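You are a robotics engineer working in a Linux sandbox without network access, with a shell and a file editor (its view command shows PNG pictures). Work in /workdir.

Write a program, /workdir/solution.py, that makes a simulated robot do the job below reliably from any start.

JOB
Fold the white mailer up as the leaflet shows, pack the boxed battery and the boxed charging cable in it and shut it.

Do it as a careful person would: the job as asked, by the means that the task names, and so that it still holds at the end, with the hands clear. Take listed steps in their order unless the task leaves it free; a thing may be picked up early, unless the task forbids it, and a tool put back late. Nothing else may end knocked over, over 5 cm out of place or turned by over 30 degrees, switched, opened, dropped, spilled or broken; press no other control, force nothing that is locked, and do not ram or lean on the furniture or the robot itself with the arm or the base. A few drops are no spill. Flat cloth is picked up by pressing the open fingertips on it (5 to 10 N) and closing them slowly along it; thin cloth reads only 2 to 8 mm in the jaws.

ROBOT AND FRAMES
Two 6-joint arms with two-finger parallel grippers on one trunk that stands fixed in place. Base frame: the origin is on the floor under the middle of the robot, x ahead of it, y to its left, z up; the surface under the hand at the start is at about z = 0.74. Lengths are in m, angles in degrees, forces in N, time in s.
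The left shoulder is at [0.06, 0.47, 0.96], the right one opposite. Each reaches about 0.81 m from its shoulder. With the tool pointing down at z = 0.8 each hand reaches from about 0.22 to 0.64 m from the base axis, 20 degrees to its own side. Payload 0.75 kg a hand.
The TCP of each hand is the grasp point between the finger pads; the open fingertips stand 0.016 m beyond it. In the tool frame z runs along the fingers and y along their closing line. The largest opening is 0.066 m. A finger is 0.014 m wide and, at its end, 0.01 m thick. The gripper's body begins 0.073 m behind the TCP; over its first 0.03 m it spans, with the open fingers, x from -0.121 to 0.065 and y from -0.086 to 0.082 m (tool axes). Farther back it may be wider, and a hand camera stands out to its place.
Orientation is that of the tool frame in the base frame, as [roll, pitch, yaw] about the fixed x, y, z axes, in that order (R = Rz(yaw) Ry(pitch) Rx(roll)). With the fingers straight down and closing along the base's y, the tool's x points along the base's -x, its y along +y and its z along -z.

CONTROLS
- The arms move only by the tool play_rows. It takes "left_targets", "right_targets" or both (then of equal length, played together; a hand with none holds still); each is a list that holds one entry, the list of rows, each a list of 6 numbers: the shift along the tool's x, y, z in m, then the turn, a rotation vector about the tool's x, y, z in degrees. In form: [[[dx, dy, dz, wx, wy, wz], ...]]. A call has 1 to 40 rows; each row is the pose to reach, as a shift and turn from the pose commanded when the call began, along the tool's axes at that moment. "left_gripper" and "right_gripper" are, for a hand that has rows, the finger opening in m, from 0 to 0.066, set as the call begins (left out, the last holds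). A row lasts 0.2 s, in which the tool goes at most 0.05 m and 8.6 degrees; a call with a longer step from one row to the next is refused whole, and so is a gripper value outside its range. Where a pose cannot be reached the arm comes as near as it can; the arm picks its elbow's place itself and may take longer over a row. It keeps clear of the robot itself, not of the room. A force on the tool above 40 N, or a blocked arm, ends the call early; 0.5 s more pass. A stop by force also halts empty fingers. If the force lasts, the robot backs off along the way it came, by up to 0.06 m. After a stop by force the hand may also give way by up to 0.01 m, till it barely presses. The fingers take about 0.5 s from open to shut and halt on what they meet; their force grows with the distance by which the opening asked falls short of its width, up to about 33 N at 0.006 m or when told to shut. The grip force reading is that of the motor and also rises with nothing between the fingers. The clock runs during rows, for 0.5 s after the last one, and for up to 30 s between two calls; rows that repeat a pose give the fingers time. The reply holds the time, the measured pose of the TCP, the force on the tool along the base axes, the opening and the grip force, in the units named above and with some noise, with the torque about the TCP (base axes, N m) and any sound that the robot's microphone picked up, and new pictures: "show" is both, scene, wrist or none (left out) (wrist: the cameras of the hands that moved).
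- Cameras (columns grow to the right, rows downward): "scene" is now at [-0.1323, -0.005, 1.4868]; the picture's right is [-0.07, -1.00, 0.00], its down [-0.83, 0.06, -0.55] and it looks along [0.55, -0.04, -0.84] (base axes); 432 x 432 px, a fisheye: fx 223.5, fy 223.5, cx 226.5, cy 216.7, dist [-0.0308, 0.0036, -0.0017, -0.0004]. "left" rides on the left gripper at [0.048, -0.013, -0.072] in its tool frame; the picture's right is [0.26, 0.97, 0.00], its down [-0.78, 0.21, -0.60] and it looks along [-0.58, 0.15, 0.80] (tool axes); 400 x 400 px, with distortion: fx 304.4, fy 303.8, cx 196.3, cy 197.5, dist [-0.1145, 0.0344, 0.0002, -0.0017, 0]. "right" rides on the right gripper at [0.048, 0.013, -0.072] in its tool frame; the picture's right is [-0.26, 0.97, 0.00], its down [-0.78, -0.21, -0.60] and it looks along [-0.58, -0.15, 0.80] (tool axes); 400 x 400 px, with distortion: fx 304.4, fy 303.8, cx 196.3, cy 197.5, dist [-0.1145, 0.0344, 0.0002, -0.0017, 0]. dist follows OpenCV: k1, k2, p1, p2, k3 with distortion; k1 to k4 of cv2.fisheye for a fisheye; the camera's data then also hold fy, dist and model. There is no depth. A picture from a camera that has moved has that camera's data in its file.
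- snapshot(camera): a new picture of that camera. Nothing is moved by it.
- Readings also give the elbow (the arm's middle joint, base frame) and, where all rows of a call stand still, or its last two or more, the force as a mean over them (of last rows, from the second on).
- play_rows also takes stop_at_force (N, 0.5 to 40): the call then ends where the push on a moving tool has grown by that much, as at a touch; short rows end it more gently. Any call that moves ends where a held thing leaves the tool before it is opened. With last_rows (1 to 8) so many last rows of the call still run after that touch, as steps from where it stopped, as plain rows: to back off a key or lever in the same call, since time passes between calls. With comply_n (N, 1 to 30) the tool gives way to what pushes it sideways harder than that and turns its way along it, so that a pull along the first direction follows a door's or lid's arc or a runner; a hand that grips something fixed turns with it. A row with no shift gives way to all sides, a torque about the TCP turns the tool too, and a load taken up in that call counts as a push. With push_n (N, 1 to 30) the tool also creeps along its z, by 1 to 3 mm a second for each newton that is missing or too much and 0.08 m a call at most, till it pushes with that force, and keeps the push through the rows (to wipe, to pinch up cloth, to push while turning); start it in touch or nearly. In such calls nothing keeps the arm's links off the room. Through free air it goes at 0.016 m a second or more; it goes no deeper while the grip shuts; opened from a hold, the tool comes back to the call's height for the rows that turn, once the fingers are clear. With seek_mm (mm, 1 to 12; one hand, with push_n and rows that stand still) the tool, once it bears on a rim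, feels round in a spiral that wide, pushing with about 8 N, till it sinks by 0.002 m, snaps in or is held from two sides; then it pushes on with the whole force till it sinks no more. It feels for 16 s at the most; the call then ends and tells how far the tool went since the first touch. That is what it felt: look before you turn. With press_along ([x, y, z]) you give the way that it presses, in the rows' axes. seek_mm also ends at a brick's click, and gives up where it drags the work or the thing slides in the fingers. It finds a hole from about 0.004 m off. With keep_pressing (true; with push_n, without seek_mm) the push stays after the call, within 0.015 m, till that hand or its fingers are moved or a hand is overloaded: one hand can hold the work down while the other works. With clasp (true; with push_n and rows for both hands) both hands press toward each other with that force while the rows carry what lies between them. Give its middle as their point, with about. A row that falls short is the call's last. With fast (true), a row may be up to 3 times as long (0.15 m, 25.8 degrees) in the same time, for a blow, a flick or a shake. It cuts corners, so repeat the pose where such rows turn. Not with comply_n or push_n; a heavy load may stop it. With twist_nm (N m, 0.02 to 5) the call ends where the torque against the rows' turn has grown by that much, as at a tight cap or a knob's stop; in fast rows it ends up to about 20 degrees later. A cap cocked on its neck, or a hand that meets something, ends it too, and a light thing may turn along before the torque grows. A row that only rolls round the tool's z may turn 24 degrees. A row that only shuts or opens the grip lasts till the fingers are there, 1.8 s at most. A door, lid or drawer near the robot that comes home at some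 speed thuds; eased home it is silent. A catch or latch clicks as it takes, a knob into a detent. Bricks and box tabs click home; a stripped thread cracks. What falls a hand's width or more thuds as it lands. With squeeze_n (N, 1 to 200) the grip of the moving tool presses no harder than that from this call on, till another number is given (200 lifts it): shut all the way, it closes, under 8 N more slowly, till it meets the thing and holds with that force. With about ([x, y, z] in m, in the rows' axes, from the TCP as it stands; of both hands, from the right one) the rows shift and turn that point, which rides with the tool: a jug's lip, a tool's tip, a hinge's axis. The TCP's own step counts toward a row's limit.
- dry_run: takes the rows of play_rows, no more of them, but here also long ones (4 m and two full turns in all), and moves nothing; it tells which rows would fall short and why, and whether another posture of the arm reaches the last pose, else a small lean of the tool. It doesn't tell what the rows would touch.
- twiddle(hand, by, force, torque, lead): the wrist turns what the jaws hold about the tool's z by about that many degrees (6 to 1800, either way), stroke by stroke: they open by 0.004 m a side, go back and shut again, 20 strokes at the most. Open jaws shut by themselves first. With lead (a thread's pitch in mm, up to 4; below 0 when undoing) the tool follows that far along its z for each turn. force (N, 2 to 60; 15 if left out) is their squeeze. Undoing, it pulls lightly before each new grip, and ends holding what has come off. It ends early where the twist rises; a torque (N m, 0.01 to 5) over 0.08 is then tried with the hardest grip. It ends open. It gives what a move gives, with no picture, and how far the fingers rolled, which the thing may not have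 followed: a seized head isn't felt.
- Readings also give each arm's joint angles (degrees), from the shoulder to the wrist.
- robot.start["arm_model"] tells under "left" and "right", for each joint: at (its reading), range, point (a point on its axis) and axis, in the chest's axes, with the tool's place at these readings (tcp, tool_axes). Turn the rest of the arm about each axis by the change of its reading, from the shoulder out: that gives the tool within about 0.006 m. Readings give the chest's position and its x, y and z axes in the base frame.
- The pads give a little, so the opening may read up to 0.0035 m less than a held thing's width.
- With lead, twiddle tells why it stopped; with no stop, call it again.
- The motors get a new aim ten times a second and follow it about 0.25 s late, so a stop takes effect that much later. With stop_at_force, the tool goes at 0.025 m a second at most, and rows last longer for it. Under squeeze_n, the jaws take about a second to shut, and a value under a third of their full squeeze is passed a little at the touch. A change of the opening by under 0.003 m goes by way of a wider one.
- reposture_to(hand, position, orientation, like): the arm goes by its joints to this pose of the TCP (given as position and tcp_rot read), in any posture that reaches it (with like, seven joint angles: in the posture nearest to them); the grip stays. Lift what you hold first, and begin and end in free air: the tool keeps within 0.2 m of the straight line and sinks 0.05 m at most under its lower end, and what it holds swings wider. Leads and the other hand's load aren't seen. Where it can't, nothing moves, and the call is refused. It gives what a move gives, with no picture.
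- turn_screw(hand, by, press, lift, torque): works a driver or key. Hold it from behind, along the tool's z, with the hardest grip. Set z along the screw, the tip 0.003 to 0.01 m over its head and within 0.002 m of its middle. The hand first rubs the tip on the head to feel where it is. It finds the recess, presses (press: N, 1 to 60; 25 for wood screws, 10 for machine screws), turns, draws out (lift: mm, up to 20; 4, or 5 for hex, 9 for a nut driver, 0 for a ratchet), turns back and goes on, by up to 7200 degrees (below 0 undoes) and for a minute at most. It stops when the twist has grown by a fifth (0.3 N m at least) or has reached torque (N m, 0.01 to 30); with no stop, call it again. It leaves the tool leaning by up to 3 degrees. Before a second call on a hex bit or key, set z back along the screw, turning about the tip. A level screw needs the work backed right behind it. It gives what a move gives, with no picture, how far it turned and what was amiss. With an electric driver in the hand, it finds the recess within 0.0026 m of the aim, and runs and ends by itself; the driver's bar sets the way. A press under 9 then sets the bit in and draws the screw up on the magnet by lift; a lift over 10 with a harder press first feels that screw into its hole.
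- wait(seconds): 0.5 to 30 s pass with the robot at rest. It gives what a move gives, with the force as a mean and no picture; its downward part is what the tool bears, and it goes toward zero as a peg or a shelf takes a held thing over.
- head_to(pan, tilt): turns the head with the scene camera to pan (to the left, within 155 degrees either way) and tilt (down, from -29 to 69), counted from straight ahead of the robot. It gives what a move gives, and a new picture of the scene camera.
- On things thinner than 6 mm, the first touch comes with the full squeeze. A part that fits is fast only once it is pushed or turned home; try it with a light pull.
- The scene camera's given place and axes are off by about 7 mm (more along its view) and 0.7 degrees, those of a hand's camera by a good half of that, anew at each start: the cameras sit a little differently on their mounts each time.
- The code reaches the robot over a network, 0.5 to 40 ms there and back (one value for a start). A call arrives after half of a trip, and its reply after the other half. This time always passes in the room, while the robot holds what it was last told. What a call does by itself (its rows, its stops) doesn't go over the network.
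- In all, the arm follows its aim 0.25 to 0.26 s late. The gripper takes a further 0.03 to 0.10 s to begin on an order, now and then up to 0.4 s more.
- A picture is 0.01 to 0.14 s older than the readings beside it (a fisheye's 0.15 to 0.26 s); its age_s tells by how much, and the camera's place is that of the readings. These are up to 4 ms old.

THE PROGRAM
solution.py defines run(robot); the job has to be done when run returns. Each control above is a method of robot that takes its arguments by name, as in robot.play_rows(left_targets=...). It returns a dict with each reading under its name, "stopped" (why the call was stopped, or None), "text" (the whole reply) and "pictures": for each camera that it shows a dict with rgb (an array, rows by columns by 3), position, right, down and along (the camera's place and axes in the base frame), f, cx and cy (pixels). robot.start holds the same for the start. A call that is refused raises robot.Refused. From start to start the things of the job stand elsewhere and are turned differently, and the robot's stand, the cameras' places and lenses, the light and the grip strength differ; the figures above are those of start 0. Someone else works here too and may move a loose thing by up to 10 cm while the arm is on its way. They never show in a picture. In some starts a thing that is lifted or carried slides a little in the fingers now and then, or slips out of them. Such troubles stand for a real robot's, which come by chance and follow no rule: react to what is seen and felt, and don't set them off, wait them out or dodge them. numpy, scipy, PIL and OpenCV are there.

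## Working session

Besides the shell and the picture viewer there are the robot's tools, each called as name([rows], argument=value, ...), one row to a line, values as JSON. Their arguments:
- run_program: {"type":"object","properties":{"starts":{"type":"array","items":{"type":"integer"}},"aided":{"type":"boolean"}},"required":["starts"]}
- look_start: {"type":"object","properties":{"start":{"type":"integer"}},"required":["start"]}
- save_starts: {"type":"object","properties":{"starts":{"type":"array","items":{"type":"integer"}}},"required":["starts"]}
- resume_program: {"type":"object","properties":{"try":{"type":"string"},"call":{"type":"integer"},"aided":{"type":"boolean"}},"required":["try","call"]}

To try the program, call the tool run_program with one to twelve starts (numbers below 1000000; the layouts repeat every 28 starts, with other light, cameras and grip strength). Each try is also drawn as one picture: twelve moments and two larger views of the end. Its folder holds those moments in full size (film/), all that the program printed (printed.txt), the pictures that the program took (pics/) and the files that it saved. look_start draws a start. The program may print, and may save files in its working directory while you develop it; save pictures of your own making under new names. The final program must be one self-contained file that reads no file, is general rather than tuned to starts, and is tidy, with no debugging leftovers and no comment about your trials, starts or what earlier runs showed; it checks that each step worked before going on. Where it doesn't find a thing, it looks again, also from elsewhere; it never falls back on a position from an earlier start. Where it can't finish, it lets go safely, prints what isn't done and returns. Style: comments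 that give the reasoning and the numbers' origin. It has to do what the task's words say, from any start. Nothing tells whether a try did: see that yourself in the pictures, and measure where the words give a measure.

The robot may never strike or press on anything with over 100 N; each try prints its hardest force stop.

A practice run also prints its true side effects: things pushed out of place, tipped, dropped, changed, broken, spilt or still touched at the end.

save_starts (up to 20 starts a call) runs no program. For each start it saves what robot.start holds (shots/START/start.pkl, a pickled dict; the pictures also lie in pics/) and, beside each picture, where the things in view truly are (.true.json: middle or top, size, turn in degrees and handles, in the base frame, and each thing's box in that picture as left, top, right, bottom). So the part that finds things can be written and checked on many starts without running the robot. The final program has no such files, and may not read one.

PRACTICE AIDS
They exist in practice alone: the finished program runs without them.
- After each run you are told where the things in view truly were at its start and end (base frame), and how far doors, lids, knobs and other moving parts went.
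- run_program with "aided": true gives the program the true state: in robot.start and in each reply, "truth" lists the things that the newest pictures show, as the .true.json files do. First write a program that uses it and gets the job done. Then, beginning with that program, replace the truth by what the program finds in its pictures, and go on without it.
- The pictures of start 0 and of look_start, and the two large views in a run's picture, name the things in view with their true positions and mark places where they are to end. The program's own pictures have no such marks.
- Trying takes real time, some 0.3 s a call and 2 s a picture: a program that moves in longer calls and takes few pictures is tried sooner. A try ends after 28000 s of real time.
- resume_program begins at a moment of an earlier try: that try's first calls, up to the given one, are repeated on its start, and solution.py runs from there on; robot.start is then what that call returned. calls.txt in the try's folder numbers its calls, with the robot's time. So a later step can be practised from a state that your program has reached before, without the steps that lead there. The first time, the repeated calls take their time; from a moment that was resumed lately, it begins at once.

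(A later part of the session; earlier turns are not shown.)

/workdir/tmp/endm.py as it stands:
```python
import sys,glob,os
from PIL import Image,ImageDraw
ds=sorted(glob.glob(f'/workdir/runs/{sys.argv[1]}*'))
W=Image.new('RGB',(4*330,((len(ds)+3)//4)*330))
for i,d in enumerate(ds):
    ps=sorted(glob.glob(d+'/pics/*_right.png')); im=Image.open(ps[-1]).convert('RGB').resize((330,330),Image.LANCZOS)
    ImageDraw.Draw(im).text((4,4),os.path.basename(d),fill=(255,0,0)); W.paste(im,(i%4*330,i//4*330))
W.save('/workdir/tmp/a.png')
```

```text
truly, parts that move: white mailer right lid wing turns from 90 (shut) to 0 (open) degrees: 0 at the start, 0 to 159.3 on the way, 93.1 at the end; white mailer right back ear turns from 90 (shut) to 0 (open) degrees: 0 at the start, -22.2 to 149.7 on the way, 89.5 at the end; white mailer left front ear turns from 90 (shut) to 0 (open) degrees: -0 at the start, -19.8 to 150.7 on the way, 89.5 at the end; white mailer front wall turns from 90 (shut) to 0 (open) degrees: 0 at the start, 0 to 146.5 on the way, 89.8 at the end; white mailer lid turns from 90 (shut) to 0 (open) degrees: -0 at the start, -1.8 to 92.5 on the way, 92.5 at the end; white mailer tuck flap turns from 90 (shut) to 0 (open) degrees: -0 at the start, -0.5 to 108.5 on the way, 86.7 at the end; white mailer left outer wall turns from 90 (shut) to 0 (open) degrees: -0 at the start, -0.1 to 90.5 on the way, 89.5 at the end; white mailer left wall top turns from 90 (shut) to 0 (open) degrees: 0 at the start, -0.2 to 102.9 on the way, 90 at the end
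The mailer is folded, packed and shut.

start 612346: the program ran to its end; ended at 993 s after 393 calls; force stops 0; side effects: none; picture: runs/083_start612346/film.png
truly, at the start (base frame, m): white mailer middle [0.33, -0.02, 0.741], turned -94.0 degrees; boxed battery middle [0.405, -0.374, 0.748], turned -169.0 degrees; white mailer inside top [0.334, -0.021, 0.742], turned -94.0 degrees; boxed charging cable middle [0.379, 0.264, 0.749], turned -90.0 degrees; white mailer left wall top middle [0.341, 0.13, 0.741], turned to 0.0 degrees (shut 90.0, open 0.0); white mailer left inner wall middle [0.344, 0.161, 0.741], turned to 0.0 degrees (shut 90.0, open 0.0); white mailer left outer wall middle [0.339, 0.099, 0.741], turned to -0.0 degrees (shut 90.0, open 0.0); white mailer left front ear middle [0.257, 0.097, 0.741], turned to -0.0 degrees (shut 90.0, open 0.0); white mailer left back ear middle [0.419, 0.085, 0.741], turned to 0.0 degrees (shut 90.0, open 0.0); white mailer right inner wall middle [0.316, -0.202, 0.741], turned to 0.0 degrees (shut 90.0, open 0.0); white mailer right wall top middle [0.318, -0.171, 0.741], turned to 0.0 degrees (shut 90.0, open 0.0); white mailer right outer wall middle [0.32, -0.14, 0.741], turned to -0.0 degrees (shut 90.0, open 0.0); white mailer right back ear middle [0.402, -0.138, 0.741], turned to 0.0 degrees (shut 90.0, open 0.0); white mailer front wall middle [0.248, -0.014, 0.741], turned to 0.0 degrees (shut 90.0, open 0.0); white mailer back wall middle [0.412, -0.027, 0.741], turned to -0.0 degrees (shut 90.0, open 0.0); white mailer left lid wing middle [0.502, 0.071, 0.741], turned to 0.0 degrees (shut 90.0, open 0.0)
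truly, at the end (base frame, m): white mailer middle [0.342, -0.006, 0.741], turned -87.0 degrees; boxed battery middle [0.344, -0.051, 0.75], turned 90.0 degrees; white mailer inside top [0.346, -0.006, 0.742], turned -87.0 degrees; boxed charging cable middle [0.344, 0.023, 0.751], turned 94.0 degrees; replacement screen middle [0.305, -0.533, 0.754], turned -90.0 degrees; folded blue t-shirt middle [0.405, 0.546, 0.769], turned -89.0 degrees; folded blue t-shirt middle [0.411, 0.538, 0.749], turned -91.0 degrees; pressure plate middle [0.465, -0.533, 0.757], turned -90.0 degrees; purple phone middle [0.305, -0.625, 0.757], turned -90.0 degrees; phone board middle [0.385, -0.625, 0.746], turned -90.0 degrees; foam pad middle [0.465, -0.625, 0.755], turned -90.0 degrees; white mailer right wall top middle [0.347, -0.095, 0.799], turned to 88.2 degrees (shut 90.0, open 0.0); white mailer left wall top middle [0.337, 0.082, 0.799], turned to 89.0 degrees (shut 90.0, open 0.0); white mailer right inner wall middle [0.347, -0.092, 0.771], turned to 91.1 degrees (shut 90.0, open 0.0); white mailer right lid wing middle [0.351, -0.087, 0.777], turned to 92.9 degrees (shut 90.0, open 0.0); white mailer left outer wall middle [0.337, 0.085, 0.77], turned to 89.5 degrees (shut 90.0, open 0.0)
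truly, parts that move: white mailer left wall top turns from 90 (shut) to 0 (open) degrees: 0 at the start, -0.1 to 102.9 on the way, 89 at the end; white mailer left inner wall turns from 90 (shut) to 0 (open) degrees: 0 at the start, 0 to 108 on the way, 90.3 at the end; white mailer left outer wall turns from 90 (shut) to 0 (open) degrees: -0 at the start, -0 to 90.6 on the way, 89.5 at the end; white mailer left front ear turns from 90 (shut) to 0 (open) degrees: -0 at the start, -23.4 to 148 on the way, 89.5 at the end; white mailer left back ear turns from 90 (shut) to 0 (open) degrees: 0 at the start, -71.8 to 148.6 on the way, 89.4 at the end; white mailer right inner wall turns from 90 (shut) to 0 (open) degrees: 0 at the start, 0 to 107.4 on the way, 91.1 at the end; white mailer right wall top turns from 90 (shut) to 0 (open) degrees: 0 at the start, -1.1 to 102.6 on the way, 88.2 at the end; white mailer right outer wall turns from 90 (shut) to 0 (open) degrees: -0 at the start, -3 to 90.5 on the way, 89.5 at the end
The mailer is folded, packed and shut.

start 20: the program ran to its end; ended at 1062 s after 413 calls; force stops 0; side effects: none; picture: runs/083_start20/film.png
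truly, at the start (base frame, m): white mailer middle [0.279, 0.107, 0.741], turned -86.0 degrees; boxed battery middle [0.389, -0.186, 0.748], turned -171.0 degrees; white mailer inside top [0.283, 0.107, 0.742], turned -86.0 degrees; boxed charging cable middle [0.365, 0.415, 0.749], turned -111.0 degrees; white mailer right outer wall middle [0.286, -0.013, 0.741], turned to -0.0 degrees (shut 90.0, open 0.0); white mailer right wall top middle [0.288, -0.044, 0.741], turned to 0.0 degrees (shut 90.0, open 0.0); white mailer right inner wall middle [0.29, -0.075, 0.741], turned to 0.0 degrees (shut 90.0, open 0.0); white mailer right back ear middle [0.367, 0.001, 0.741], turned to 0.0 degrees (shut 90.0, open 0.0); white mailer right front ear middle [0.205, -0.009, 0.741], turned to -0.0 degrees (shut 90.0, open 0.0); white mailer left inner wall middle [0.268, 0.289, 0.741], turned to 0.0 degrees (shut 90.0, open 0.0); white mailer left back ear middle [0.353, 0.224, 0.741], turned to 0.0 degrees (shut 90.0, open 0.0); white mailer left lid wing middle [0.437, 0.221, 0.741], turned to 0.0 degrees (shut 90.0, open 0.0); white mailer back wall middle [0.361, 0.112, 0.741], turned to -0.0 degrees (shut 90.0, open 0.0); white mailer front wall middle [0.197, 0.102, 0.741], turned to -0.0 degrees (shut 90.0, open 0.0); white mailer left outer wall middle [0.271, 0.227, 0.741], turned to -0.0 degrees (shut 90.0, open 0.0); white mailer right lid wing middle [0.45, 0.014, 0.741], turned to 0.0 degrees (shut 90.0, open 0.0)
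truly, at the end (base frame, m): white mailer middle [0.334, 0.001, 0.741], turned -86.0 degrees; boxed battery middle [0.335, -0.044, 0.75], turned 89.0 degrees; white mailer inside top [0.338, 0.001, 0.742], turned -86.0 degrees; boxed charging cable middle [0.331, 0.029, 0.751], turned 94.0 degrees; replacement screen middle [0.305, -0.383, 0.754], turned -90.0 degrees; purple phone middle [0.305, -0.475, 0.757], turned -90.0 degrees; phone board middle [0.385, -0.475, 0.746], turned -90.0 degrees; bed pad middle [0.305, -0.567, 0.755], turned -90.0 degrees; pressure plate middle [0.465, -0.383, 0.757], turned -90.0 degrees; foam pad middle [0.465, -0.475, 0.755], turned -90.0 degrees; end stop middle [0.43, -0.569, 0.76], turned -90.0 degrees; end stop middle [0.498, -0.569, 0.76], turned -90.0 degrees; white mailer left wall top middle [0.328, 0.09, 0.799], turned to 88.6 degrees (shut 90.0, open 0.0); white mailer right wall top middle [0.34, -0.088, 0.799], turned to 89.1 degrees (shut 90.0, open 0.0); white mailer left outer wall middle [0.328, 0.092, 0.77], turned to 89.5 degrees (shut 90.0, open 0.0); white mailer left lid wing middle [0.332, 0.082, 0.777], turned to 93.2 degrees (shut 90.0, open 0.0)
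truly, parts that move: white mailer right outer wall turns from 90 (shut) to 0 (open) degrees: -0 at the start, -2.9 to 90.5 on the way, 89.5 at the end; white mailer right wall top turns from 90 (shut) to 0 (open) degrees: 0 at the start, -1.1 to 102.9 on the way, 89.1 at the end; white mailer right inner wall turns from 90 (shut) to 0 (open) degrees: 0 at the start, 0 to 106.3 on the way, 90.2 at the end; white mailer right back ear turns from 90 (shut) to 0 (open) degrees: 0 at the start, -21.1 to 147.6 on the way, 89.4 at the end; white mailer right front ear turns from 90 (shut) to 0 (open) degrees: -0 at the start, -12.8 to 147.1 on the way, 89.5 at the end; white mailer left inner wall turns from 90 (shut) to 0 (open) degrees: 0 at the start, 0 to 105 on the way, 90.7 at the end; white mailer left back ear turns from 90 (shut) to 0 (open) degrees: 0 at the start, -73.2 to 144 on the way, 89.4 at the end; white mailer left lid wing turns from 90 (shut) to 0 (open) degrees: 0 at the start, 0 to 159.2 on the way, 93.2 at the end
The mailer is folded, packed and shut.

start 21: the program ran to its end; ended at 991 s after 385 calls; force stops 0; side effects: none; picture: runs/083_start21/film.png
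truly, at the start (base frame, m): white mailer middle [0.369, 0.047, 0.741], turned -68.0 degrees; boxed battery middle [0.498, -0.297, 0.748], turned 41.0 degrees; white mailer inside top [0.372, 0.049, 0.742], turned -68.0 degrees; boxed charging cable middle [0.392, 0.35, 0.749], turned 166.0 degrees; white mailer left wall top middle [0.312, 0.188, 0.741], turned to 0.0 degrees (shut 90.0, open 0.0); white mailer left inner wall middle [0.3, 0.216, 0.741], turned to 0.0 degrees (shut 90.0, open 0.0); white mailer left back ear middle [0.402, 0.181, 0.741], turned to 0.0 degrees (shut 90.0, open 0.0); white mailer left outer wall middle [0.324, 0.159, 0.741], turned to -0.0 degrees (shut 90.0, open 0.0); white mailer left lid wing middle [0.483, 0.206, 0.741], turned to 0.0 degrees (shut 90.0, open 0.0); white mailer left front ear middle [0.252, 0.121, 0.741], turned to -0.0 degrees (shut 90.0, open 0.0); white mailer back wall middle [0.445, 0.078, 0.741], turned to -0.0 degrees (shut 90.0, open 0.0); white mailer lid middle [0.521, 0.109, 0.741], turned to -0.0 degrees (shut 90.0, open 0.0); white mailer front wall middle [0.293, 0.016, 0.741], turned to 0.0 degrees (shut 90.0, open 0.0); white mailer right front ear middle [0.336, -0.087, 0.741], turned to -0.0 degrees (shut 90.0, open 0.0); white mailer tuck flap middle [0.593, 0.139, 0.741], turned to -0.0 degrees (shut 90.0, open 0.0); white mailer right outer wall middle [0.414, -0.064, 0.741], turned to -0.0 degrees (shut 90.0, open 0.0)
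truly, at the end (base frame, m): white mailer middle [0.342, 0.005, 0.741], turned -87.0 degrees; boxed battery middle [0.347, -0.041, 0.75], turned -86.0 degrees; white mailer inside top [0.346, 0.005, 0.742], turned -87.0 degrees; boxed charging cable middle [0.343, 0.035, 0.751], turned -87.0 degrees; replacement screen middle [0.305, -0.483, 0.754], turned -90.0 degrees; purple phone middle [0.305, -0.575, 0.757], turned -90.0 degrees; pressure plate middle [0.465, -0.483, 0.757], turned -90.0 degrees; folded blue t-shirt middle [0.405, 0.596, 0.769], turned -89.0 degrees; phone board middle [0.385, -0.575, 0.746], turned -90.0 degrees; folded blue t-shirt middle [0.411, 0.588, 0.749], turned -91.0 degrees; foam pad middle [0.465, -0.575, 0.755], turned -90.0 degrees; bed pad middle [0.305, -0.667, 0.755], turned -90.0 degrees; white mailer left wall top middle [0.338, 0.094, 0.799], turned to 87.9 degrees (shut 90.0, open 0.0); white mailer right wall top middle [0.346, -0.084, 0.799], turned to 89.6 degrees (shut 90.0, open 0.0); end stop middle [0.43, -0.669, 0.76], turned -90.0 degrees; white mailer left outer wall middle [0.337, 0.096, 0.77], turned to 89.5 degrees (shut 90.0, open 0.0)
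truly, parts that move: white mailer left wall top turns from 90 (shut) to 0 (open) degrees: 0 at the start, 0 to 103.1 on the way, 87.9 at the end; white mailer left inner wall turns from 90 (shut) to 0 (open) degrees: 0 at the start, 0 to 109 on the way, 91.4 at the end; white mailer left back ear turns from 90 (shut) to 0 (open) degrees: 0 at the start, -72.2 to 146.5 on the way, 89.4 at the end; white mailer left outer wall turns from 90 (shut) to 0 (open) degrees: -0 at the start, -0.5 to 90.5 on the way, 89.5 at the end; white mailer left lid wing turns from 90 (shut) to 0 (open) degrees: 0 at the start, 0 to 163.9 on the way, 96 at the end; white mailer left front ear turns from 90 (shut) to 0 (open) degrees: -0 at the start, -19.7 to 150.3 on the way, 89.5 at the end; white mailer back wall turns from 90 (shut) to 0 (open) degrees: -0 at the start, -0.1 to 103.6 on the way, 86.7 at the end; white mailer lid turns from 90 (shut) to 0 (open) degrees: -0 at the start, -2 to 93.7 on the way, 93.7 at the end
The mailer is folded, packed and shut.

start 22: the program ran to its end; ended at 1003 s after 412 calls; force stops 0; side effects: none; picture: runs/083_start22/film.png
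truly, at the start (base frame, m): white mailer middle [0.297, -0.061, 0.741], turned -84.0 degrees; boxed battery middle [0.261, -0.338, 0.748], turned 106.0 degrees; white mailer inside top [0.301, -0.061, 0.742], turned -84.0 degrees; boxed charging cable middle [0.392, 0.222, 0.749], turned 42.0 degrees; white mailer left back ear middle [0.366, 0.059, 0.741], turned to 0.0 degrees (shut 90.0, open 0.0); white mailer left outer wall middle [0.284, 0.058, 0.741], turned to -0.0 degrees (shut 90.0, open 0.0); white mailer left wall top middle [0.281, 0.089, 0.741], turned to 0.0 degrees (shut 90.0, open 0.0); white mailer left inner wall middle [0.278, 0.12, 0.741], turned to 0.0 degrees (shut 90.0, open 0.0); white mailer left lid wing middle [0.45, 0.06, 0.741], turned to 0.0 degrees (shut 90.0, open 0.0); white mailer back wall middle [0.379, -0.052, 0.741], turned to -0.0 degrees (shut 90.0, open 0.0); white mailer right inner wall middle [0.317, -0.242, 0.741], turned to 0.0 degrees (shut 90.0, open 0.0); white mailer lid middle [0.46, -0.044, 0.741], turned to -0.0 degrees (shut 90.0, open 0.0); white mailer right wall top middle [0.313, -0.212, 0.741], turned to 0.0 degrees (shut 90.0, open 0.0); white mailer front wall middle [0.216, -0.07, 0.741], turned to 0.0 degrees (shut 90.0, open 0.0); white mailer right outer wall middle [0.31, -0.18, 0.741], turned to -0.0 degrees (shut 90.0, open 0.0); white mailer right back ear middle [0.39, -0.164, 0.741], turned to 0.0 degrees (shut 90.0, open 0.0)
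truly, at the end (base frame, m): white mailer middle [0.338, -0.011, 0.741], turned -85.0 degrees; boxed battery middle [0.346, -0.056, 0.75], turned -83.0 degrees; white mailer inside top [0.342, -0.011, 0.742], turned -85.0 degrees; boxed charging cable middle [0.337, 0.019, 0.751], turned -85.0 degrees; replacement screen middle [0.305, -0.533, 0.754], turned -90.0 degrees; folded blue t-shirt middle [0.405, 0.546, 0.769], turned -89.0 degrees; folded blue t-shirt middle [0.411, 0.538, 0.749], turned -91.0 degrees; pressure plate middle [0.465, -0.533, 0.757], turned -90.0 degrees; purple phone middle [0.305, -0.625, 0.757], turned -90.0 degrees; phone board middle [0.385, -0.625, 0.746], turned -90.0 degrees; white mailer right wall top middle [0.345, -0.1, 0.799], turned to 88.2 degrees (shut 90.0, open 0.0); foam pad middle [0.465, -0.625, 0.755], turned -90.0 degrees; white mailer right inner wall middle [0.345, -0.097, 0.771], turned to 91.1 degrees (shut 90.0, open 0.0); white mailer right lid wing middle [0.349, -0.092, 0.777], turned to 93.9 degrees (shut 90.0, open 0.0); white mailer left wall top middle [0.331, 0.077, 0.799], turned to 90.6 degrees (shut 90.0, open 0.0); white mailer right back ear middle [0.377, -0.097, 0.77], turned to 89.4 degrees (shut 90.0, open 0.0)
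truly, parts that move: white mailer left back ear turns from 90 (shut) to 0 (open) degrees: 0 at the start, -71.8 to 146 on the way, 89.4 at the end; white mailer left outer wall turns from 90 (shut) to 0 (open) degrees: -0 at the start, -0 to 90.5 on the way, 89.5 at the end; white mailer left wall top turns from 90 (shut) to 0 (open) degrees: 0 at the start, -0.1 to 102.9 on the way, 90.6 at the end; white mailer left inner wall turns from 90 (shut) to 0 (open) degrees: 0 at the start, 0 to 97.5 on the way, 88.7 at the end; white mailer left lid wing turns from 90 (shut) to 0 (open) degrees: 0 at the start, 0 to 154 on the way, 89.9 at the end; white mailer back wall turns from 90 (shut) to 0 (open) degrees: -0 at the start, -0.1 to 102.7 on the way, 85.9 at the end; white mailer right inner wall turns from 90 (shut) to 0 (open) degrees: 0 at the start, 0 to 108.4 on the way, 91.1 at the end; white mailer lid turns from 90 (shut) to 0 (open) degrees: -0 at the start, -1.5 to 94.5 on the way, 94.5 at the end
The mailer is folded, packed and shut.

start 23: the program ran to its end; ended at 981 s after 379 calls; force stops 0; side effects: none; picture: runs/083_start23/film.png
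truly, at the start (base frame, m): white mailer middle [0.33, -0.033, 0.741], turned -58.0 degrees; boxed battery middle [0.391, -0.31, 0.748], turned 60.0 degrees; white mailer inside top [0.334, -0.031, 0.742], turned -58.0 degrees; boxed charging cable middle [0.326, 0.361, 0.749], turned 118.0 degrees; white mailer left lid wing middle [0.414, 0.143, 0.741], turned to 0.0 degrees (shut 90.0, open 0.0); white mailer left back ear middle [0.338, 0.105, 0.741], turned to 0.0 degrees (shut 90.0, open 0.0); white mailer lid middle [0.469, 0.055, 0.741], turned to -0.0 degrees (shut 90.0, open 0.0); white mailer back wall middle [0.4, 0.011, 0.741], turned to -0.0 degrees (shut 90.0, open 0.0); white mailer left outer wall middle [0.266, 0.068, 0.741], turned to -0.0 degrees (shut 90.0, open 0.0); white mailer tuck flap middle [0.535, 0.097, 0.741], turned to -0.0 degrees (shut 90.0, open 0.0); white mailer left inner wall middle [0.233, 0.121, 0.741], turned to 0.0 degrees (shut 90.0, open 0.0); white mailer right lid wing middle [0.526, -0.032, 0.741], turned to 0.0 degrees (shut 90.0, open 0.0); white mailer right back ear middle [0.458, -0.084, 0.741], turned to 0.0 degrees (shut 90.0, open 0.0); white mailer right front ear middle [0.322, -0.171, 0.741], turned to -0.0 degrees (shut 90.0, open 0.0); white mailer front wall middle [0.261, -0.077, 0.741], turned to 0.0 degrees (shut 90.0, open 0.0); white mailer right outer wall middle [0.395, -0.134, 0.741], turned to -0.0 degrees (shut 90.0, open 0.0)
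truly, at the end (base frame, m): white mailer middle [0.344, -0.009, 0.741], turned -86.0 degrees; boxed battery middle [0.354, -0.052, 0.75], turned -79.0 degrees; white mailer inside top [0.348, -0.008, 0.742], turned -86.0 degrees; boxed charging cable middle [0.345, 0.018, 0.751], turned -86.0 degrees; replacement screen middle [0.305, -0.483, 0.754], turned -90.0 degrees; purple phone middle [0.305, -0.575, 0.757], turned -90.0 degrees; pressure plate middle [0.465, -0.483, 0.757], turned -90.0 degrees; phone board middle [0.385, -0.575, 0.746], turned -90.0 degrees; folded blue t-shirt middle [0.405, 0.596, 0.769], turned -89.0 degrees; folded blue t-shirt middle [0.411, 0.588, 0.749], turned -91.0 degrees; foam pad middle [0.465, -0.575, 0.755], turned -90.0 degrees; bed pad middle [0.305, -0.667, 0.755], turned -90.0 degrees; white mailer right wall top middle [0.35, -0.097, 0.799], turned to 88.2 degrees (shut 90.0, open 0.0); white mailer left wall top middle [0.338, 0.08, 0.799], turned to 88.2 degrees (shut 90.0, open 0.0); end stop middle [0.43, -0.669, 0.76], turned -90.0 degrees; white mailer right inner wall middle [0.35, -0.094, 0.771], turned to 91.1 degrees (shut 90.0, open 0.0)
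truly, parts that move: white mailer left lid wing turns from 90 (shut) to 0 (open) degrees: 0 at the start, 0 to 152.3 on the way, 89 at the end; white mailer left back ear turns from 90 (shut) to 0 (open) degrees: 0 at the start, -72.8 to 146.3 on the way, 89.4 at the end; white mailer lid turns from 90 (shut) to 0 (open) degrees: -0 at the start, -2.6 to 95.3 on the way, 95.3 at the end; white mailer back wall turns from 90 (shut) to 0 (open) degrees: -0 at the start, -0.1 to 102.1 on the way, 85.9 at the end; white mailer left outer wall turns from 90 (shut) to 0 (open) degrees: -0 at the start, -0.1 to 90.5 on the way, 89.5 at the end; white mailer tuck flap turns from 90 (shut) to 0 (open) degrees: -0 at the start, -0 to 112.3 on the way, 83.8 at the end; white mailer left inner wall turns from 90 (shut) to 0 (open) degrees: 0 at the start, 0 to 105.7 on the way, 91.1 at the end; white mailer right lid wing turns from 90 (shut) to 0 (open) degrees: 0 at the start, 0 to 163.1 on the way, 95.4 at the end
The mailer is folded, packed and shut.

start 24: the program ran to its end; ended at 988 s after 392 calls; force stops 0; side effects: none; picture: runs/083_start24/film.png
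truly, at the start (base frame, m): white mailer middle [0.348, 0.028, 0.741], turned -78.0 degrees; boxed battery middle [0.385, -0.245, 0.748], turned -154.0 degrees; white mailer inside top [0.352, 0.029, 0.742], turned -78.0 degrees; boxed charging cable middle [0.332, 0.369, 0.749], turned 33.0 degrees; white mailer right outer wall middle [0.374, -0.089, 0.741], turned to -0.0 degrees (shut 90.0, open 0.0); white mailer right wall top middle [0.381, -0.12, 0.741], turned to 0.0 degrees (shut 90.0, open 0.0); white mailer right front ear middle [0.294, -0.099, 0.741], turned to -0.0 degrees (shut 90.0, open 0.0); white mailer right inner wall middle [0.388, -0.15, 0.741], turned to 0.0 degrees (shut 90.0, open 0.0); white mailer left lid wing middle [0.487, 0.165, 0.741], turned to 0.0 degrees (shut 90.0, open 0.0); white mailer left back ear middle [0.403, 0.154, 0.741], turned to 0.0 degrees (shut 90.0, open 0.0); white mailer right back ear middle [0.452, -0.064, 0.741], turned to 0.0 degrees (shut 90.0, open 0.0); white mailer left inner wall middle [0.309, 0.205, 0.741], turned to 0.0 degrees (shut 90.0, open 0.0); white mailer front wall middle [0.268, 0.01, 0.741], turned to 0.0 degrees (shut 90.0, open 0.0); white mailer left outer wall middle [0.323, 0.145, 0.741], turned to -0.0 degrees (shut 90.0, open 0.0); white mailer back wall middle [0.429, 0.046, 0.741], turned to -0.0 degrees (shut 90.0, open 0.0); white mailer right lid wing middle [0.532, -0.038, 0.741], turned to 0.0 degrees (shut 90.0, open 0.0)
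truly, at the end (base frame, m): white mailer middle [0.342, 0.002, 0.741], turned -84.0 degrees; boxed battery middle [0.352, -0.042, 0.75], turned 101.0 degrees; white mailer inside top [0.345, 0.003, 0.742], turned -84.0 degrees; boxed charging cable middle [0.341, 0.031, 0.751], turned -84.0 degrees; replacement screen middle [0.305, -0.433, 0.754], turned -90.0 degrees; purple phone middle [0.305, -0.525, 0.757], turned -90.0 degrees; pressure plate middle [0.465, -0.433, 0.757], turned -90.0 degrees; phone board middle [0.385, -0.525, 0.746], turned -90.0 degrees; foam pad middle [0.465, -0.525, 0.755], turned -90.0 degrees; bed pad middle [0.305, -0.617, 0.755], turned -90.0 degrees; end stop middle [0.43, -0.619, 0.76], turned -90.0 degrees; folded blue t-shirt middle [0.405, 0.646, 0.769], turned -89.0 degrees; folded blue t-shirt middle [0.411, 0.638, 0.749], turned -91.0 degrees; white mailer right wall top middle [0.351, -0.086, 0.799], turned to 90.9 degrees (shut 90.0, open 0.0); white mailer left wall top middle [0.332, 0.091, 0.799], turned to 90.3 degrees (shut 90.0, open 0.0); end stop middle [0.498, -0.619, 0.76], turned -90.0 degrees
truly, parts that move: white mailer right outer wall turns from 90 (shut) to 0 (open) degrees: -0 at the start, -2.8 to 90.5 on the way, 89.5 at the end; white mailer right wall top turns from 90 (shut) to 0 (open) degrees: 0 at the start, -1 to 103.1 on the way, 90.9 at the end; white mailer right front ear turns from 90 (shut) to 0 (open) degrees: -0 at the start, -22.8 to 152.4 on the way, 89.5 at the end; white mailer right inner wall turns from 90 (shut) to 0 (open) degrees: 0 at the start, 0 to 104 on the way, 88.4 at the end; white mailer left lid wing turns from 90 (shut) to 0 (open) degrees: 0 at the start, 0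 to 159.4 on the way, 93.3 at the end; white mailer left back ear turns from 90 (shut) to 0 (open) degrees: 0 at the start, -72.9 to 147 on the way, 89.4 at the end; white mailer right back ear turns from 90 (shut) to 0 (open) degrees: 0 at the start, -20.2 to 148 on the way, 89.4 at the end; white mailer left inner wall turns from 90 (shut) to 0 (open) degrees: 0 at the start, 0 to 104.4 on the way, 89 at the end
The mailer is folded, packed and shut.

start 25: the program ran to its end; ended at 1093 s after 431 calls; force stops 0; side effects: none; picture: runs/083_start25/film.png
truly, at the start (base frame, m): white mailer middle [0.344, 0.032, 0.741], turned -62.0 degrees; boxed battery middle [0.293, -0.271, 0.748], turned -18.0 degrees; white mailer inside top [0.347, 0.034, 0.742], turned -62.0 degrees; boxed charging cable middle [0.287, 0.382, 0.749], turned 111.0 degrees; white mailer right front ear middle [0.324, -0.105, 0.741], turned to -0.0 degrees (shut 90.0, open 0.0); white mailer left lid wing middle [0.442, 0.201, 0.741], turned to 0.0 degrees (shut 90.0, open 0.0); white mailer right outer wall middle [0.4, -0.074, 0.741], turned to -0.0 degrees (shut 90.0, open 0.0); white mailer right wall top middle [0.414, -0.102, 0.741], turned to 0.0 degrees (shut 90.0, open 0.0); white mailer right inner wall middle [0.429, -0.129, 0.741], turned to 0.0 degrees (shut 90.0, open 0.0); white mailer left back ear middle [0.363, 0.169, 0.741], turned to 0.0 degrees (shut 90.0, open 0.0); white mailer front wall middle [0.271, -0.006, 0.741], turned to 0.0 degrees (shut 90.0, open 0.0); white mailer right back ear middle [0.467, -0.029, 0.741], turned to 0.0 degrees (shut 90.0, open 0.0); white mailer lid middle [0.489, 0.108, 0.741], turned to -0.0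 degrees (shut 90.0, open 0.0); white mailer left inner wall middle [0.259, 0.193, 0.741], turned to 0.0 degrees (shut 90.0, open 0.0); white mailer tuck flap middle [0.558, 0.145, 0.741], turned to -0.0 degrees (shut 90.0, open 0.0); white mailer left outer wall middle [0.288, 0.138, 0.741], turned to -0.0 degrees (shut 90.0, open 0.0)
truly, at the end (base frame, m): white mailer middle [0.33, -0.003, 0.741], turned -83.0 degrees; boxed battery middle [0.341, -0.039, 0.75], turned 89.0 degrees; white mailer inside top [0.334, -0.002, 0.742], turned -83.0 degrees; boxed charging cable middle [0.337, -0.025, 0.767], turned -83.0 degrees; replacement screen middle [0.305, -0.433, 0.754], turned -90.0 degrees; purple phone middle [0.305, -0.525, 0.757], turned -90.0 degrees; phone board middle [0.385, -0.525, 0.746], turned -90.0 degrees; pressure plate middle [0.465, -0.433, 0.757], turned -90.0 degrees; foam pad middle [0.465, -0.525, 0.755], turned -90.0 degrees; bed pad middle [0.305, -0.617, 0.755], turned -90.0 degrees; folded blue t-shirt middle [0.405, 0.646, 0.769], turned -89.0 degrees; end stop middle [0.43, -0.619, 0.76], turned -90.0 degrees; folded blue t-shirt middle [0.411, 0.638, 0.749], turned -91.0 degrees; white mailer right wall top middle [0.34, -0.091, 0.799], turned to 89.1 degrees (shut 90.0, open 0.0); white mailer left wall top middle [0.32, 0.085, 0.799], turned to 89.7 degrees (shut 90.0, open 0.0); end stop middle [0.498, -0.619, 0.76], turned -90.0 degrees
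truly, parts that move: white mailer right front ear turns from 90 (shut) to 0 (open) degrees: -0 at the start, -22.1 to 147.7 on the way, 89.5 at the end; white mailer left lid wing turns from 90 (shut) to 0 (open) degrees: 0 at the start, 0 to 162.1 on the way, 94.7 at the end; white mailer right outer wall turns from 90 (shut) to 0 (open) degrees: -0 at the start, -2.9 to 90.5 on the way, 89.5 at the end; white mailer right wall top turns from 90 (shut) to 0 (open) degrees: 0 at the start, -1.1 to 102.6 on the way, 89.1 at the end; white mailer right inner wall turns from 90 (shut) to 0 (open) degrees: 0 at the start, 0 to 108.5 on the way, 90.2 at the end; white mailer left back ear turns from 90 (shut) to 0 (open) degrees: 0 at the start, -72.5 to 144.7 on the way, 89.4 at the end; white mailer front wall turns from 90 (shut) to 0 (open) degrees: 0 at the start, 0 to 147.3 on the way, 89.5 at the end; white mailer right back ear turns from 90 (shut) to 0 (open) degrees: 0 at the start, -21.2 to 147.9 on the way, 89.4 at the end
The mailer is folded, packed and shut.

start 26: the program ran to its end; ended at 974 s after 379 calls; force stops 0; side effects: none; picture: runs/083_start26/film.png
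truly, at the start (base frame, m): white mailer middle [0.328, -0.045, 0.741], turned -116.0 degrees; boxed battery middle [0.373, -0.345, 0.748], turned -150.0 degrees; white mailer inside top [0.332, -0.047, 0.742], turned -116.0 degrees; boxed charging cable middle [0.256, 0.306, 0.749], turned -43.0 degrees; white mailer left front ear middle [0.304, 0.091, 0.741], turned to -0.0 degrees (shut 90.0, open 0.0); white mailer left outer wall middle [0.38, 0.063, 0.741], turned to -0.0 degrees (shut 90.0, open 0.0); white mailer left wall top middle [0.394, 0.091, 0.741], turned to 0.0 degrees (shut 90.0, open 0.0); white mailer left inner wall middle [0.407, 0.119, 0.741], turned to 0.0 degrees (shut 90.0, open 0.0); white mailer left back ear middle [0.45, 0.021, 0.741], turned to 0.0 degrees (shut 90.0, open 0.0); white mailer front wall middle [0.254, -0.009, 0.741], turned to 0.0 degrees (shut 90.0, open 0.0); white mailer right back ear middle [0.352, -0.181, 0.741], turned to 0.0 degrees (shut 90.0, open 0.0); white mailer right lid wing middle [0.432, -0.211, 0.741], turned to 0.0 degrees (shut 90.0, open 0.0); white mailer right wall top middle [0.262, -0.181, 0.741], turned to 0.0 degrees (shut 90.0, open 0.0); white mailer right inner wall middle [0.249, -0.209, 0.741], turned to 0.0 degrees (shut 90.0, open 0.0); white mailer right outer wall middle [0.276, -0.153, 0.741], turned to -0.0 degrees (shut 90.0, open 0.0); white mailer back wall middle [0.403, -0.081, 0.741], turned to -0.0 degrees (shut 90.0, open 0.0)
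truly, at the end (base frame, m): white mailer middle [0.335, -0.001, 0.741], turned -87.0 degrees; boxed battery middle [0.338, -0.046, 0.75], turned 91.0 degrees; white mailer inside top [0.339, -0.001, 0.742], turned -87.0 degrees; boxed charging cable middle [0.337, 0.028, 0.751], turned 93.0 degrees; replacement screen middle [0.305, -0.483, 0.754], turned -90.0 degrees; purple phone middle [0.305, -0.575, 0.757], turned -90.0 degrees; pressure plate middle [0.465, -0.483, 0.757], turned -90.0 degrees; folded blue t-shirt middle [0.405, 0.596, 0.769], turned -89.0 degrees; phone board middle [0.385, -0.575, 0.746], turned -90.0 degrees; folded blue t-shirt middle [0.411, 0.588, 0.749], turned -91.0 degrees; foam pad middle [0.465, -0.575, 0.755], turned -90.0 degrees; bed pad middle [0.305, -0.667, 0.755], turned -90.0 degrees; white mailer right wall top middle [0.339, -0.09, 0.799], turned to 88.5 degrees (shut 90.0, open 0.0); white mailer left wall top middle [0.331, 0.088, 0.799], turned to 90.0 degrees (shut 90.0, open 0.0); end stop middle [0.43, -0.669, 0.76], turned -90.0 degrees; white mailer right inner wall middle [0.339, -0.087, 0.771], turned to 90.8 degrees (shut 90.0, open 0.0)
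truly, parts that move: white mailer left front ear turns from 90 (shut) to 0 (open) degrees: -0 at the start, -25.8 to 148.7 on the way, 89.5 at the end; white mailer left outer wall turns from 90 (shut) to 0 (open) degrees: -0 at the start, -0.3 to 90.5 on the way, 89.5 at the end; white mailer left wall top turns from 90 (shut) to 0 (open) degrees: 0 at the start, -0.2 to 101.4 on the way, 90 at the end; white mailer left inner wall turns from 90 (shut) to 0 (open) degrees: 0 at the start, 0 to 108.5 on the way, 89.2 at the end; white mailer left back ear turns from 90 (shut) to 0 (open) degrees: 0 at the start, -71.3 to 144.5 on the way, 89.4 at the end; white mailer front wall turns from 90 (shut) to 0 (open) degrees: 0 at the start, 0 to 148.6 on the way, 89.9 at the end; white mailer right back ear turns from 90 (shut) to 0 (open) degrees: 0 at the start, -18.8 to 149.3 on the way, 89.4 at the end; white mailer right lid wing turns from 90 (shut) to 0 (open) degrees: 0 at the start, 0 to 159.8 on the way, 93.4 at the end
The mailer is folded, packed and shut.

start 27: the program ran to its end; ended at 1000 s after 403 calls; force stops 0; side effects: none; picture: runs/083_start27/film.png
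truly, at the start (base frame, m): white mailer middle [0.291, -0.075, 0.741], turned -104.0 degrees; boxed battery middle [0.419, -0.438, 0.748], turned -130.0 degrees; white mailer inside top [0.295, -0.076, 0.742], turned -104.0 degrees; boxed charging cable middle [0.36, 0.236, 0.749], turned 159.0 degrees; white mailer left outer wall middle [0.319, 0.042, 0.741], turned to -0.0 degrees (shut 90.0, open 0.0); white mailer left back ear middle [0.396, 0.015, 0.741], turned to 0.0 degrees (shut 90.0, open 0.0); white mailer left wall top middle [0.326, 0.072, 0.741], turned to 0.0 degrees (shut 90.0, open 0.0); white mailer left inner wall middle [0.334, 0.102, 0.741], turned to 0.0 degrees (shut 90.0, open 0.0); white mailer left front ear middle [0.238, 0.053, 0.741], turned to -0.0 degrees (shut 90.0, open 0.0); white mailer back wall middle [0.371, -0.094, 0.741], turned to -0.0 degrees (shut 90.0, open 0.0); white mailer left lid wing middle [0.476, -0.012, 0.741], turned to 0.0 degrees (shut 90.0, open 0.0); white mailer front wall middle [0.211, -0.055, 0.741], turned to 0.0 degrees (shut 90.0, open 0.0); white mailer lid middle [0.45, -0.113, 0.741], turned to -0.0 degrees (shut 90.0, open 0.0); white mailer right lid wing middle [0.427, -0.215, 0.741], turned to 0.0 degrees (shut 90.0, open 0.0); white mailer right back ear middle [0.343, -0.202, 0.741], turned to 0.0 degrees (shut 90.0, open 0.0); white mailer tuck flap middle [0.526, -0.132, 0.741], turned to -0.0 degrees (shut 90.0, open 0.0)
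truly, at the end (base frame, m): white mailer middle [0.335, -0.005, 0.741], turned -89.0 degrees; boxed battery middle [0.339, -0.05, 0.75], turned 89.0 degrees; white mailer inside top [0.339, -0.005, 0.742], turned -89.0 degrees; boxed charging cable middle [0.336, 0.026, 0.751], turned -89.0 degrees; folded blue t-shirt middle [0.405, 0.496, 0.769], turned -89.0 degrees; folded blue t-shirt middle [0.411, 0.488, 0.749], turned -91.0 degrees; replacement screen middle [0.305, -0.583, 0.754], turned -90.0 degrees; pressure plate middle [0.465, -0.583, 0.757], turned -90.0 degrees; purple phone middle [0.305, -0.675, 0.757], turned -90.0 degrees; white mailer right wall top middle [0.337, -0.093, 0.799], turned to 88.9 degrees (shut 90.0, open 0.0); white mailer left wall top middle [0.334, 0.084, 0.799], turned to 89.3 degrees (shut 90.0, open 0.0); phone board middle [0.385, -0.675, 0.746], turned -90.0 degrees; white mailer right inner wall middle [0.337, -0.09, 0.771], turned to 90.4 degrees (shut 90.0, open 0.0); white mailer right lid wing middle [0.34, -0.085, 0.777], turned to 94.1 degrees (shut 90.0, open 0.0); white mailer right back ear middle [0.369, -0.093, 0.77], turned to 89.4 degrees (shut 90.0, open 0.0); white mailer left outer wall middle [0.334, 0.086, 0.77], turned to 89.5 degrees (shut 90.0, open 0.0)
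truly, parts that move: white mailer left outer wall turns from 90 (shut) to 0 (open) degrees: -0 at the start, -0 to 90.5 on the way, 89.5 at the end; white mailer left back ear turns from 90 (shut) to 0 (open) degrees: 0 at the start, -72.4 to 147.9 on the way, 89.4 at the end; white mailer left wall top turns from 90 (shut) to 0 (open) degrees: 0 at the start, -0.2 to 103.2 on the way, 89.3 at the end; white mailer left inner wall turns from 90 (shut) to 0 (open) degrees: 0 at the start, 0 to 109.3 on the way, 90 at the end; white mailer left front ear turns from 90 (shut) to 0 (open) degrees: -0 at the start, -27.1 to 148.2 on the way, 89.5 at the end; white mailer back wall turns from 90 (shut) to 0 (open) degrees: -0 at the start, -0.1 to 101.9 on the way, 86 at the end; white mailer left lid wing turns from 90 (shut) to 0 (open) degrees: 0 at the start, 0 to 163.4 on the way, 95.7 at the end; white mailer front wall turns from 90 (shut) to 0 (open) degrees: 0 at the start, 0 to 149 on the way, 89.6 at the end
The mailer is folded, packed and shut.
```

```bash
cd /workdir; cp solution.py solution_083.py; python3 tmp/endm.py 083; for d in runs/083_*; do echo $d $(cat $d/printed.txt | tr '\n' '|'); done; ls runs/083_start25 runs/083_start25/film
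```

```text
runs/083_start20 The mailer is folded, packed and shut.|
runs/083_start21 The mailer is folded, packed and shut.|
runs/083_start22 The mailer is folded, packed and shut.|
runs/083_start23 The mailer is folded, packed and shut.|
runs/083_start24 The mailer is folded, packed and shut.|
runs/083_start25 The mailer is folded, packed and shut.|
runs/083_start26 The mailer is folded, packed and shut.|
runs/083_start27 The mailer is folded, packed and shut.|
runs/083_start3001 The mailer is folded, packed and shut.|
runs/083_start57 The mailer is folded, packed and shut.|
runs/083_start612346 The mailer is folded, packed and shut.|
runs/083_start70010 The mailer is folded, packed and shut.|
runs/083_start25:
calls.txt
film
film.png
pics
printed.txt
solution.py

runs/083_start25/film:
00_0s.png
01_53s.png
02_95s.png
03_147s.png
04_173s.png
05_260s.png
06_390s.png
07_486s.png
08_610s.png
09_753s.png
10_895s.png
11_1093s.png
```

View /workdir/tmp/a.png

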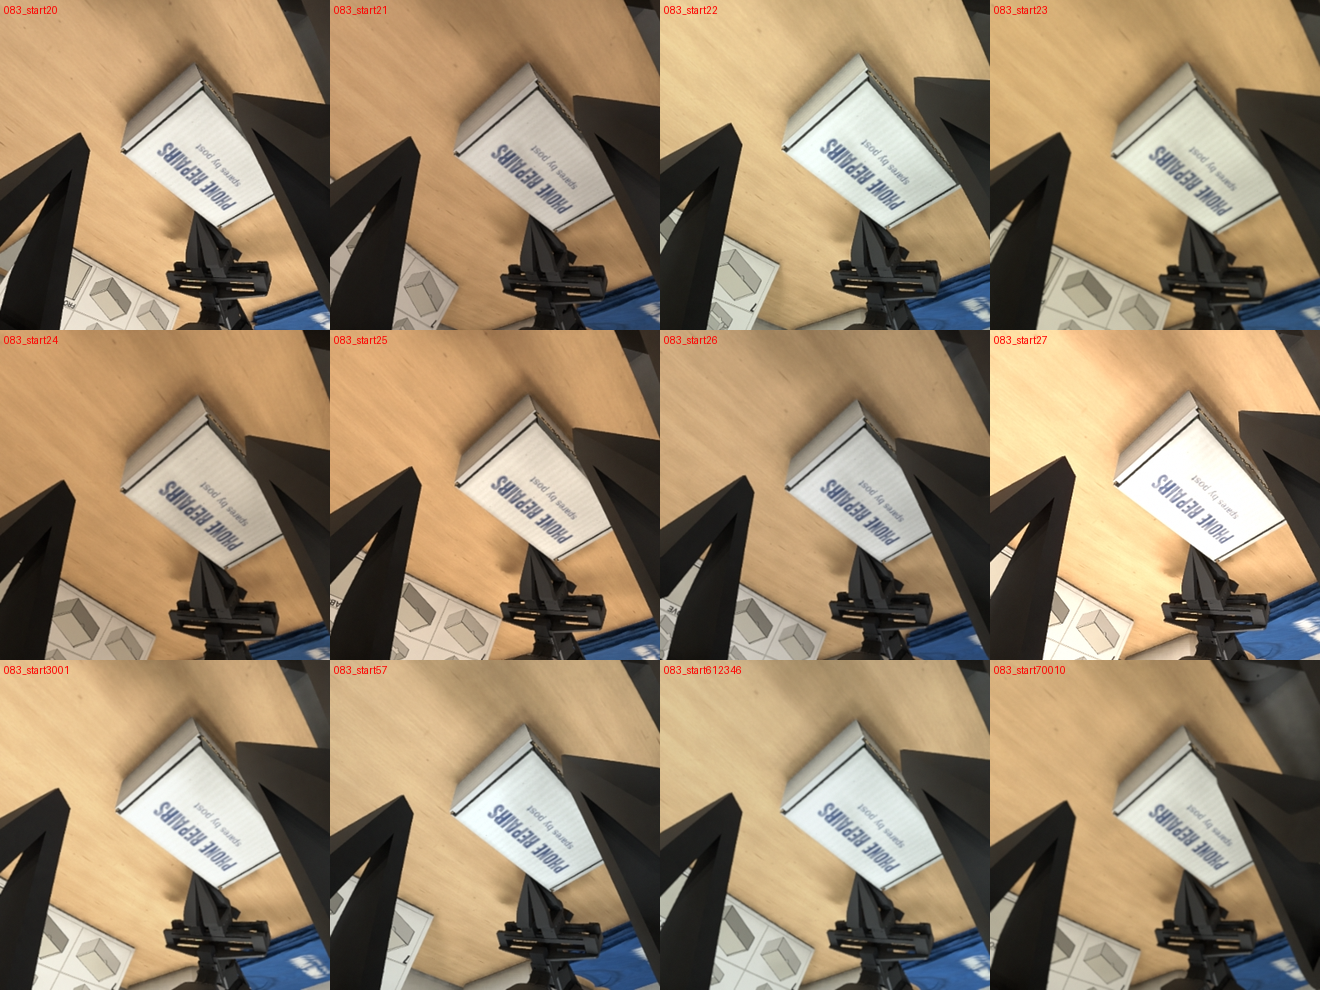

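View /workdir/runs/083_start25/film.png

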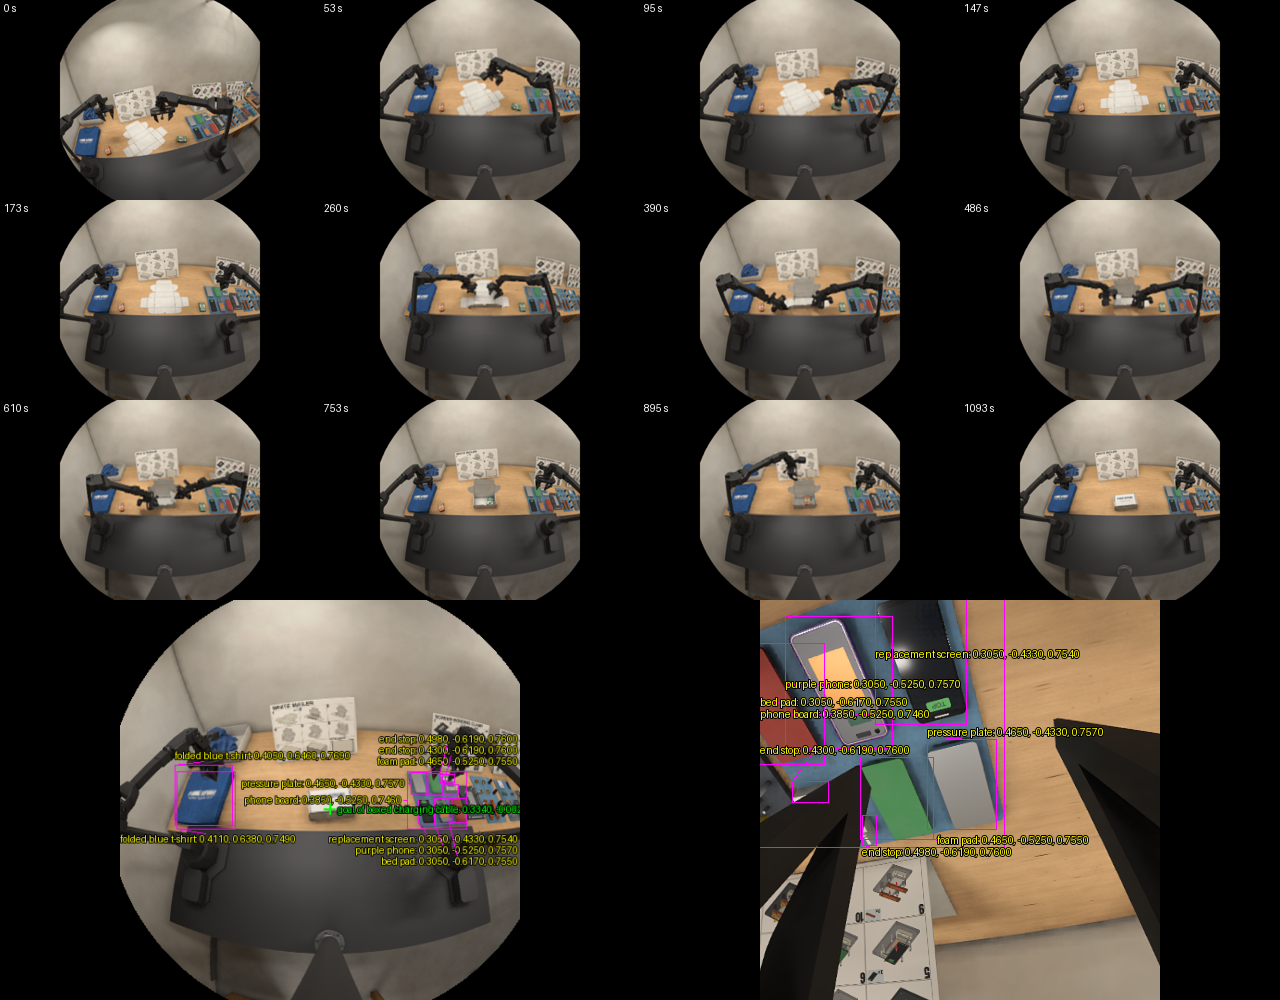

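```bash
cd /workdir; head -5 runs/083_start25/calls.txt | cut -c1-300; for d in runs/083_*; do echo $d thud $(grep -ci "thud" $d/calls.txt) left $(grep -ci "left the tool" $d/calls.txt) stop $(grep -ci "stopped" $d/calls.txt); done; ls runs/083_start25/pics | tr '\n' ' '
```

```text
1 1.4 s reposture_to
2 3.0 s reposture_to
3 4.2 s head_to
4 4.2 s snapshot
5 13.4 s play_rows
runs/083_start20 thud 0 left 0 stop 0
runs/083_start21 thud 0 left 0 stop 0
runs/083_start22 thud 0 left 0 stop 0
runs/083_start23 thud 0 left 0 stop 0
runs/083_start24 thud 0 left 0 stop 0
runs/083_start25 thud 0 left 0 stop 0
runs/083_start26 thud 0 left 0 stop 0
runs/083_start27 thud 0 left 0 stop 0
runs/083_start3001 thud 0 left 0 stop 0
runs/083_start57 thud 0 left 0 stop 0
runs/083_start612346 thud 0 left 0 stop 0
runs/083_start70010 thud 0 left 0 stop 0
000_left.json 000_left.png 000_right.json 000_right.png 000_scene.json 000_scene.png 003_scene.json 003_scene.png 004_scene.json 004_scene.png 005_left.json 005_left.png 007_left.json 007_left.png 008_left.json 008_left.png 010_left.json 010_left.png 012_left.json 012_left.png 013_left.json 013_left.png 016_right.json 016_right.png 018_right.json 018_right.png 020_right.json 020_right.png 021_right.json 021_right.png 023_right.json 023_right.png 024_right.json 024_right.png 027_scene.json 027_scene.png 028_scene.json 028_scene.png 031_scene.json 031_scene.png 032_scene.json 032_scene.png 033_scene.json 033_scene.png 035_right.json 035_right.png 038_right.json 038_right.png 054_scene.json 054_scene.png 055_scene.json 055_scene.png 061_scene.json 061_scene.png 070_scene.json 070_scene.png 071_scene.json 071_scene.png 072_scene.json 072_scene.png 076_scene.json 076_scene.png 084_scene.json 084_scene.png 085_scene.json 085_scene.png 086_scene.json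 086_scene.png 087_scene.json 087_scene.png 088_scene.json 088_scene.png 091_left.json 091_left.png 098_left.json 098_left.png 116_left.json 116_left.png 118_left.json 118_left.png 135_left.json 135_left.png 141_left.json 141_left.png 166_left.json 166_left.png 175_left.json 175_left.png 202_left.json 202_left.png 228_left.json 228_left.png 235_left.json 235_left.png 245_right.json 245_right.png 271_right.json 271_right.png 293_right.json 293_right.png 300_right.json 300_right.png 302_right.json 302_right.png 306_left.json 306_left.png 308_scene.json 308_scene.png 310_right.json 310_right.png 312_right.json 312_right.png 321_right.json 321_right.png 331_right.json 331_right.png 333_scene.json 333_scene.png 335_right.json 335_right.png 337_right.json 337_right.png 359_scene.json 359_scene.png 362_right.json 362_right.png 366_left.json 366_left.png 368_scene.json 368_scene.png 370_left.json 370_left.png 372_left.json 372_left.png 381_left.json 381_left.png 388_left.json 388_left.png 390_left.json 390_left.png 410_left.json 410_left.png 415_right.json 415_right.png 435_right.json 435_right.png 441_right.json 441_right.png 455_right.json 455_right.png 461_right.json 461_right.png 473_right.json 473_right.png 
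```

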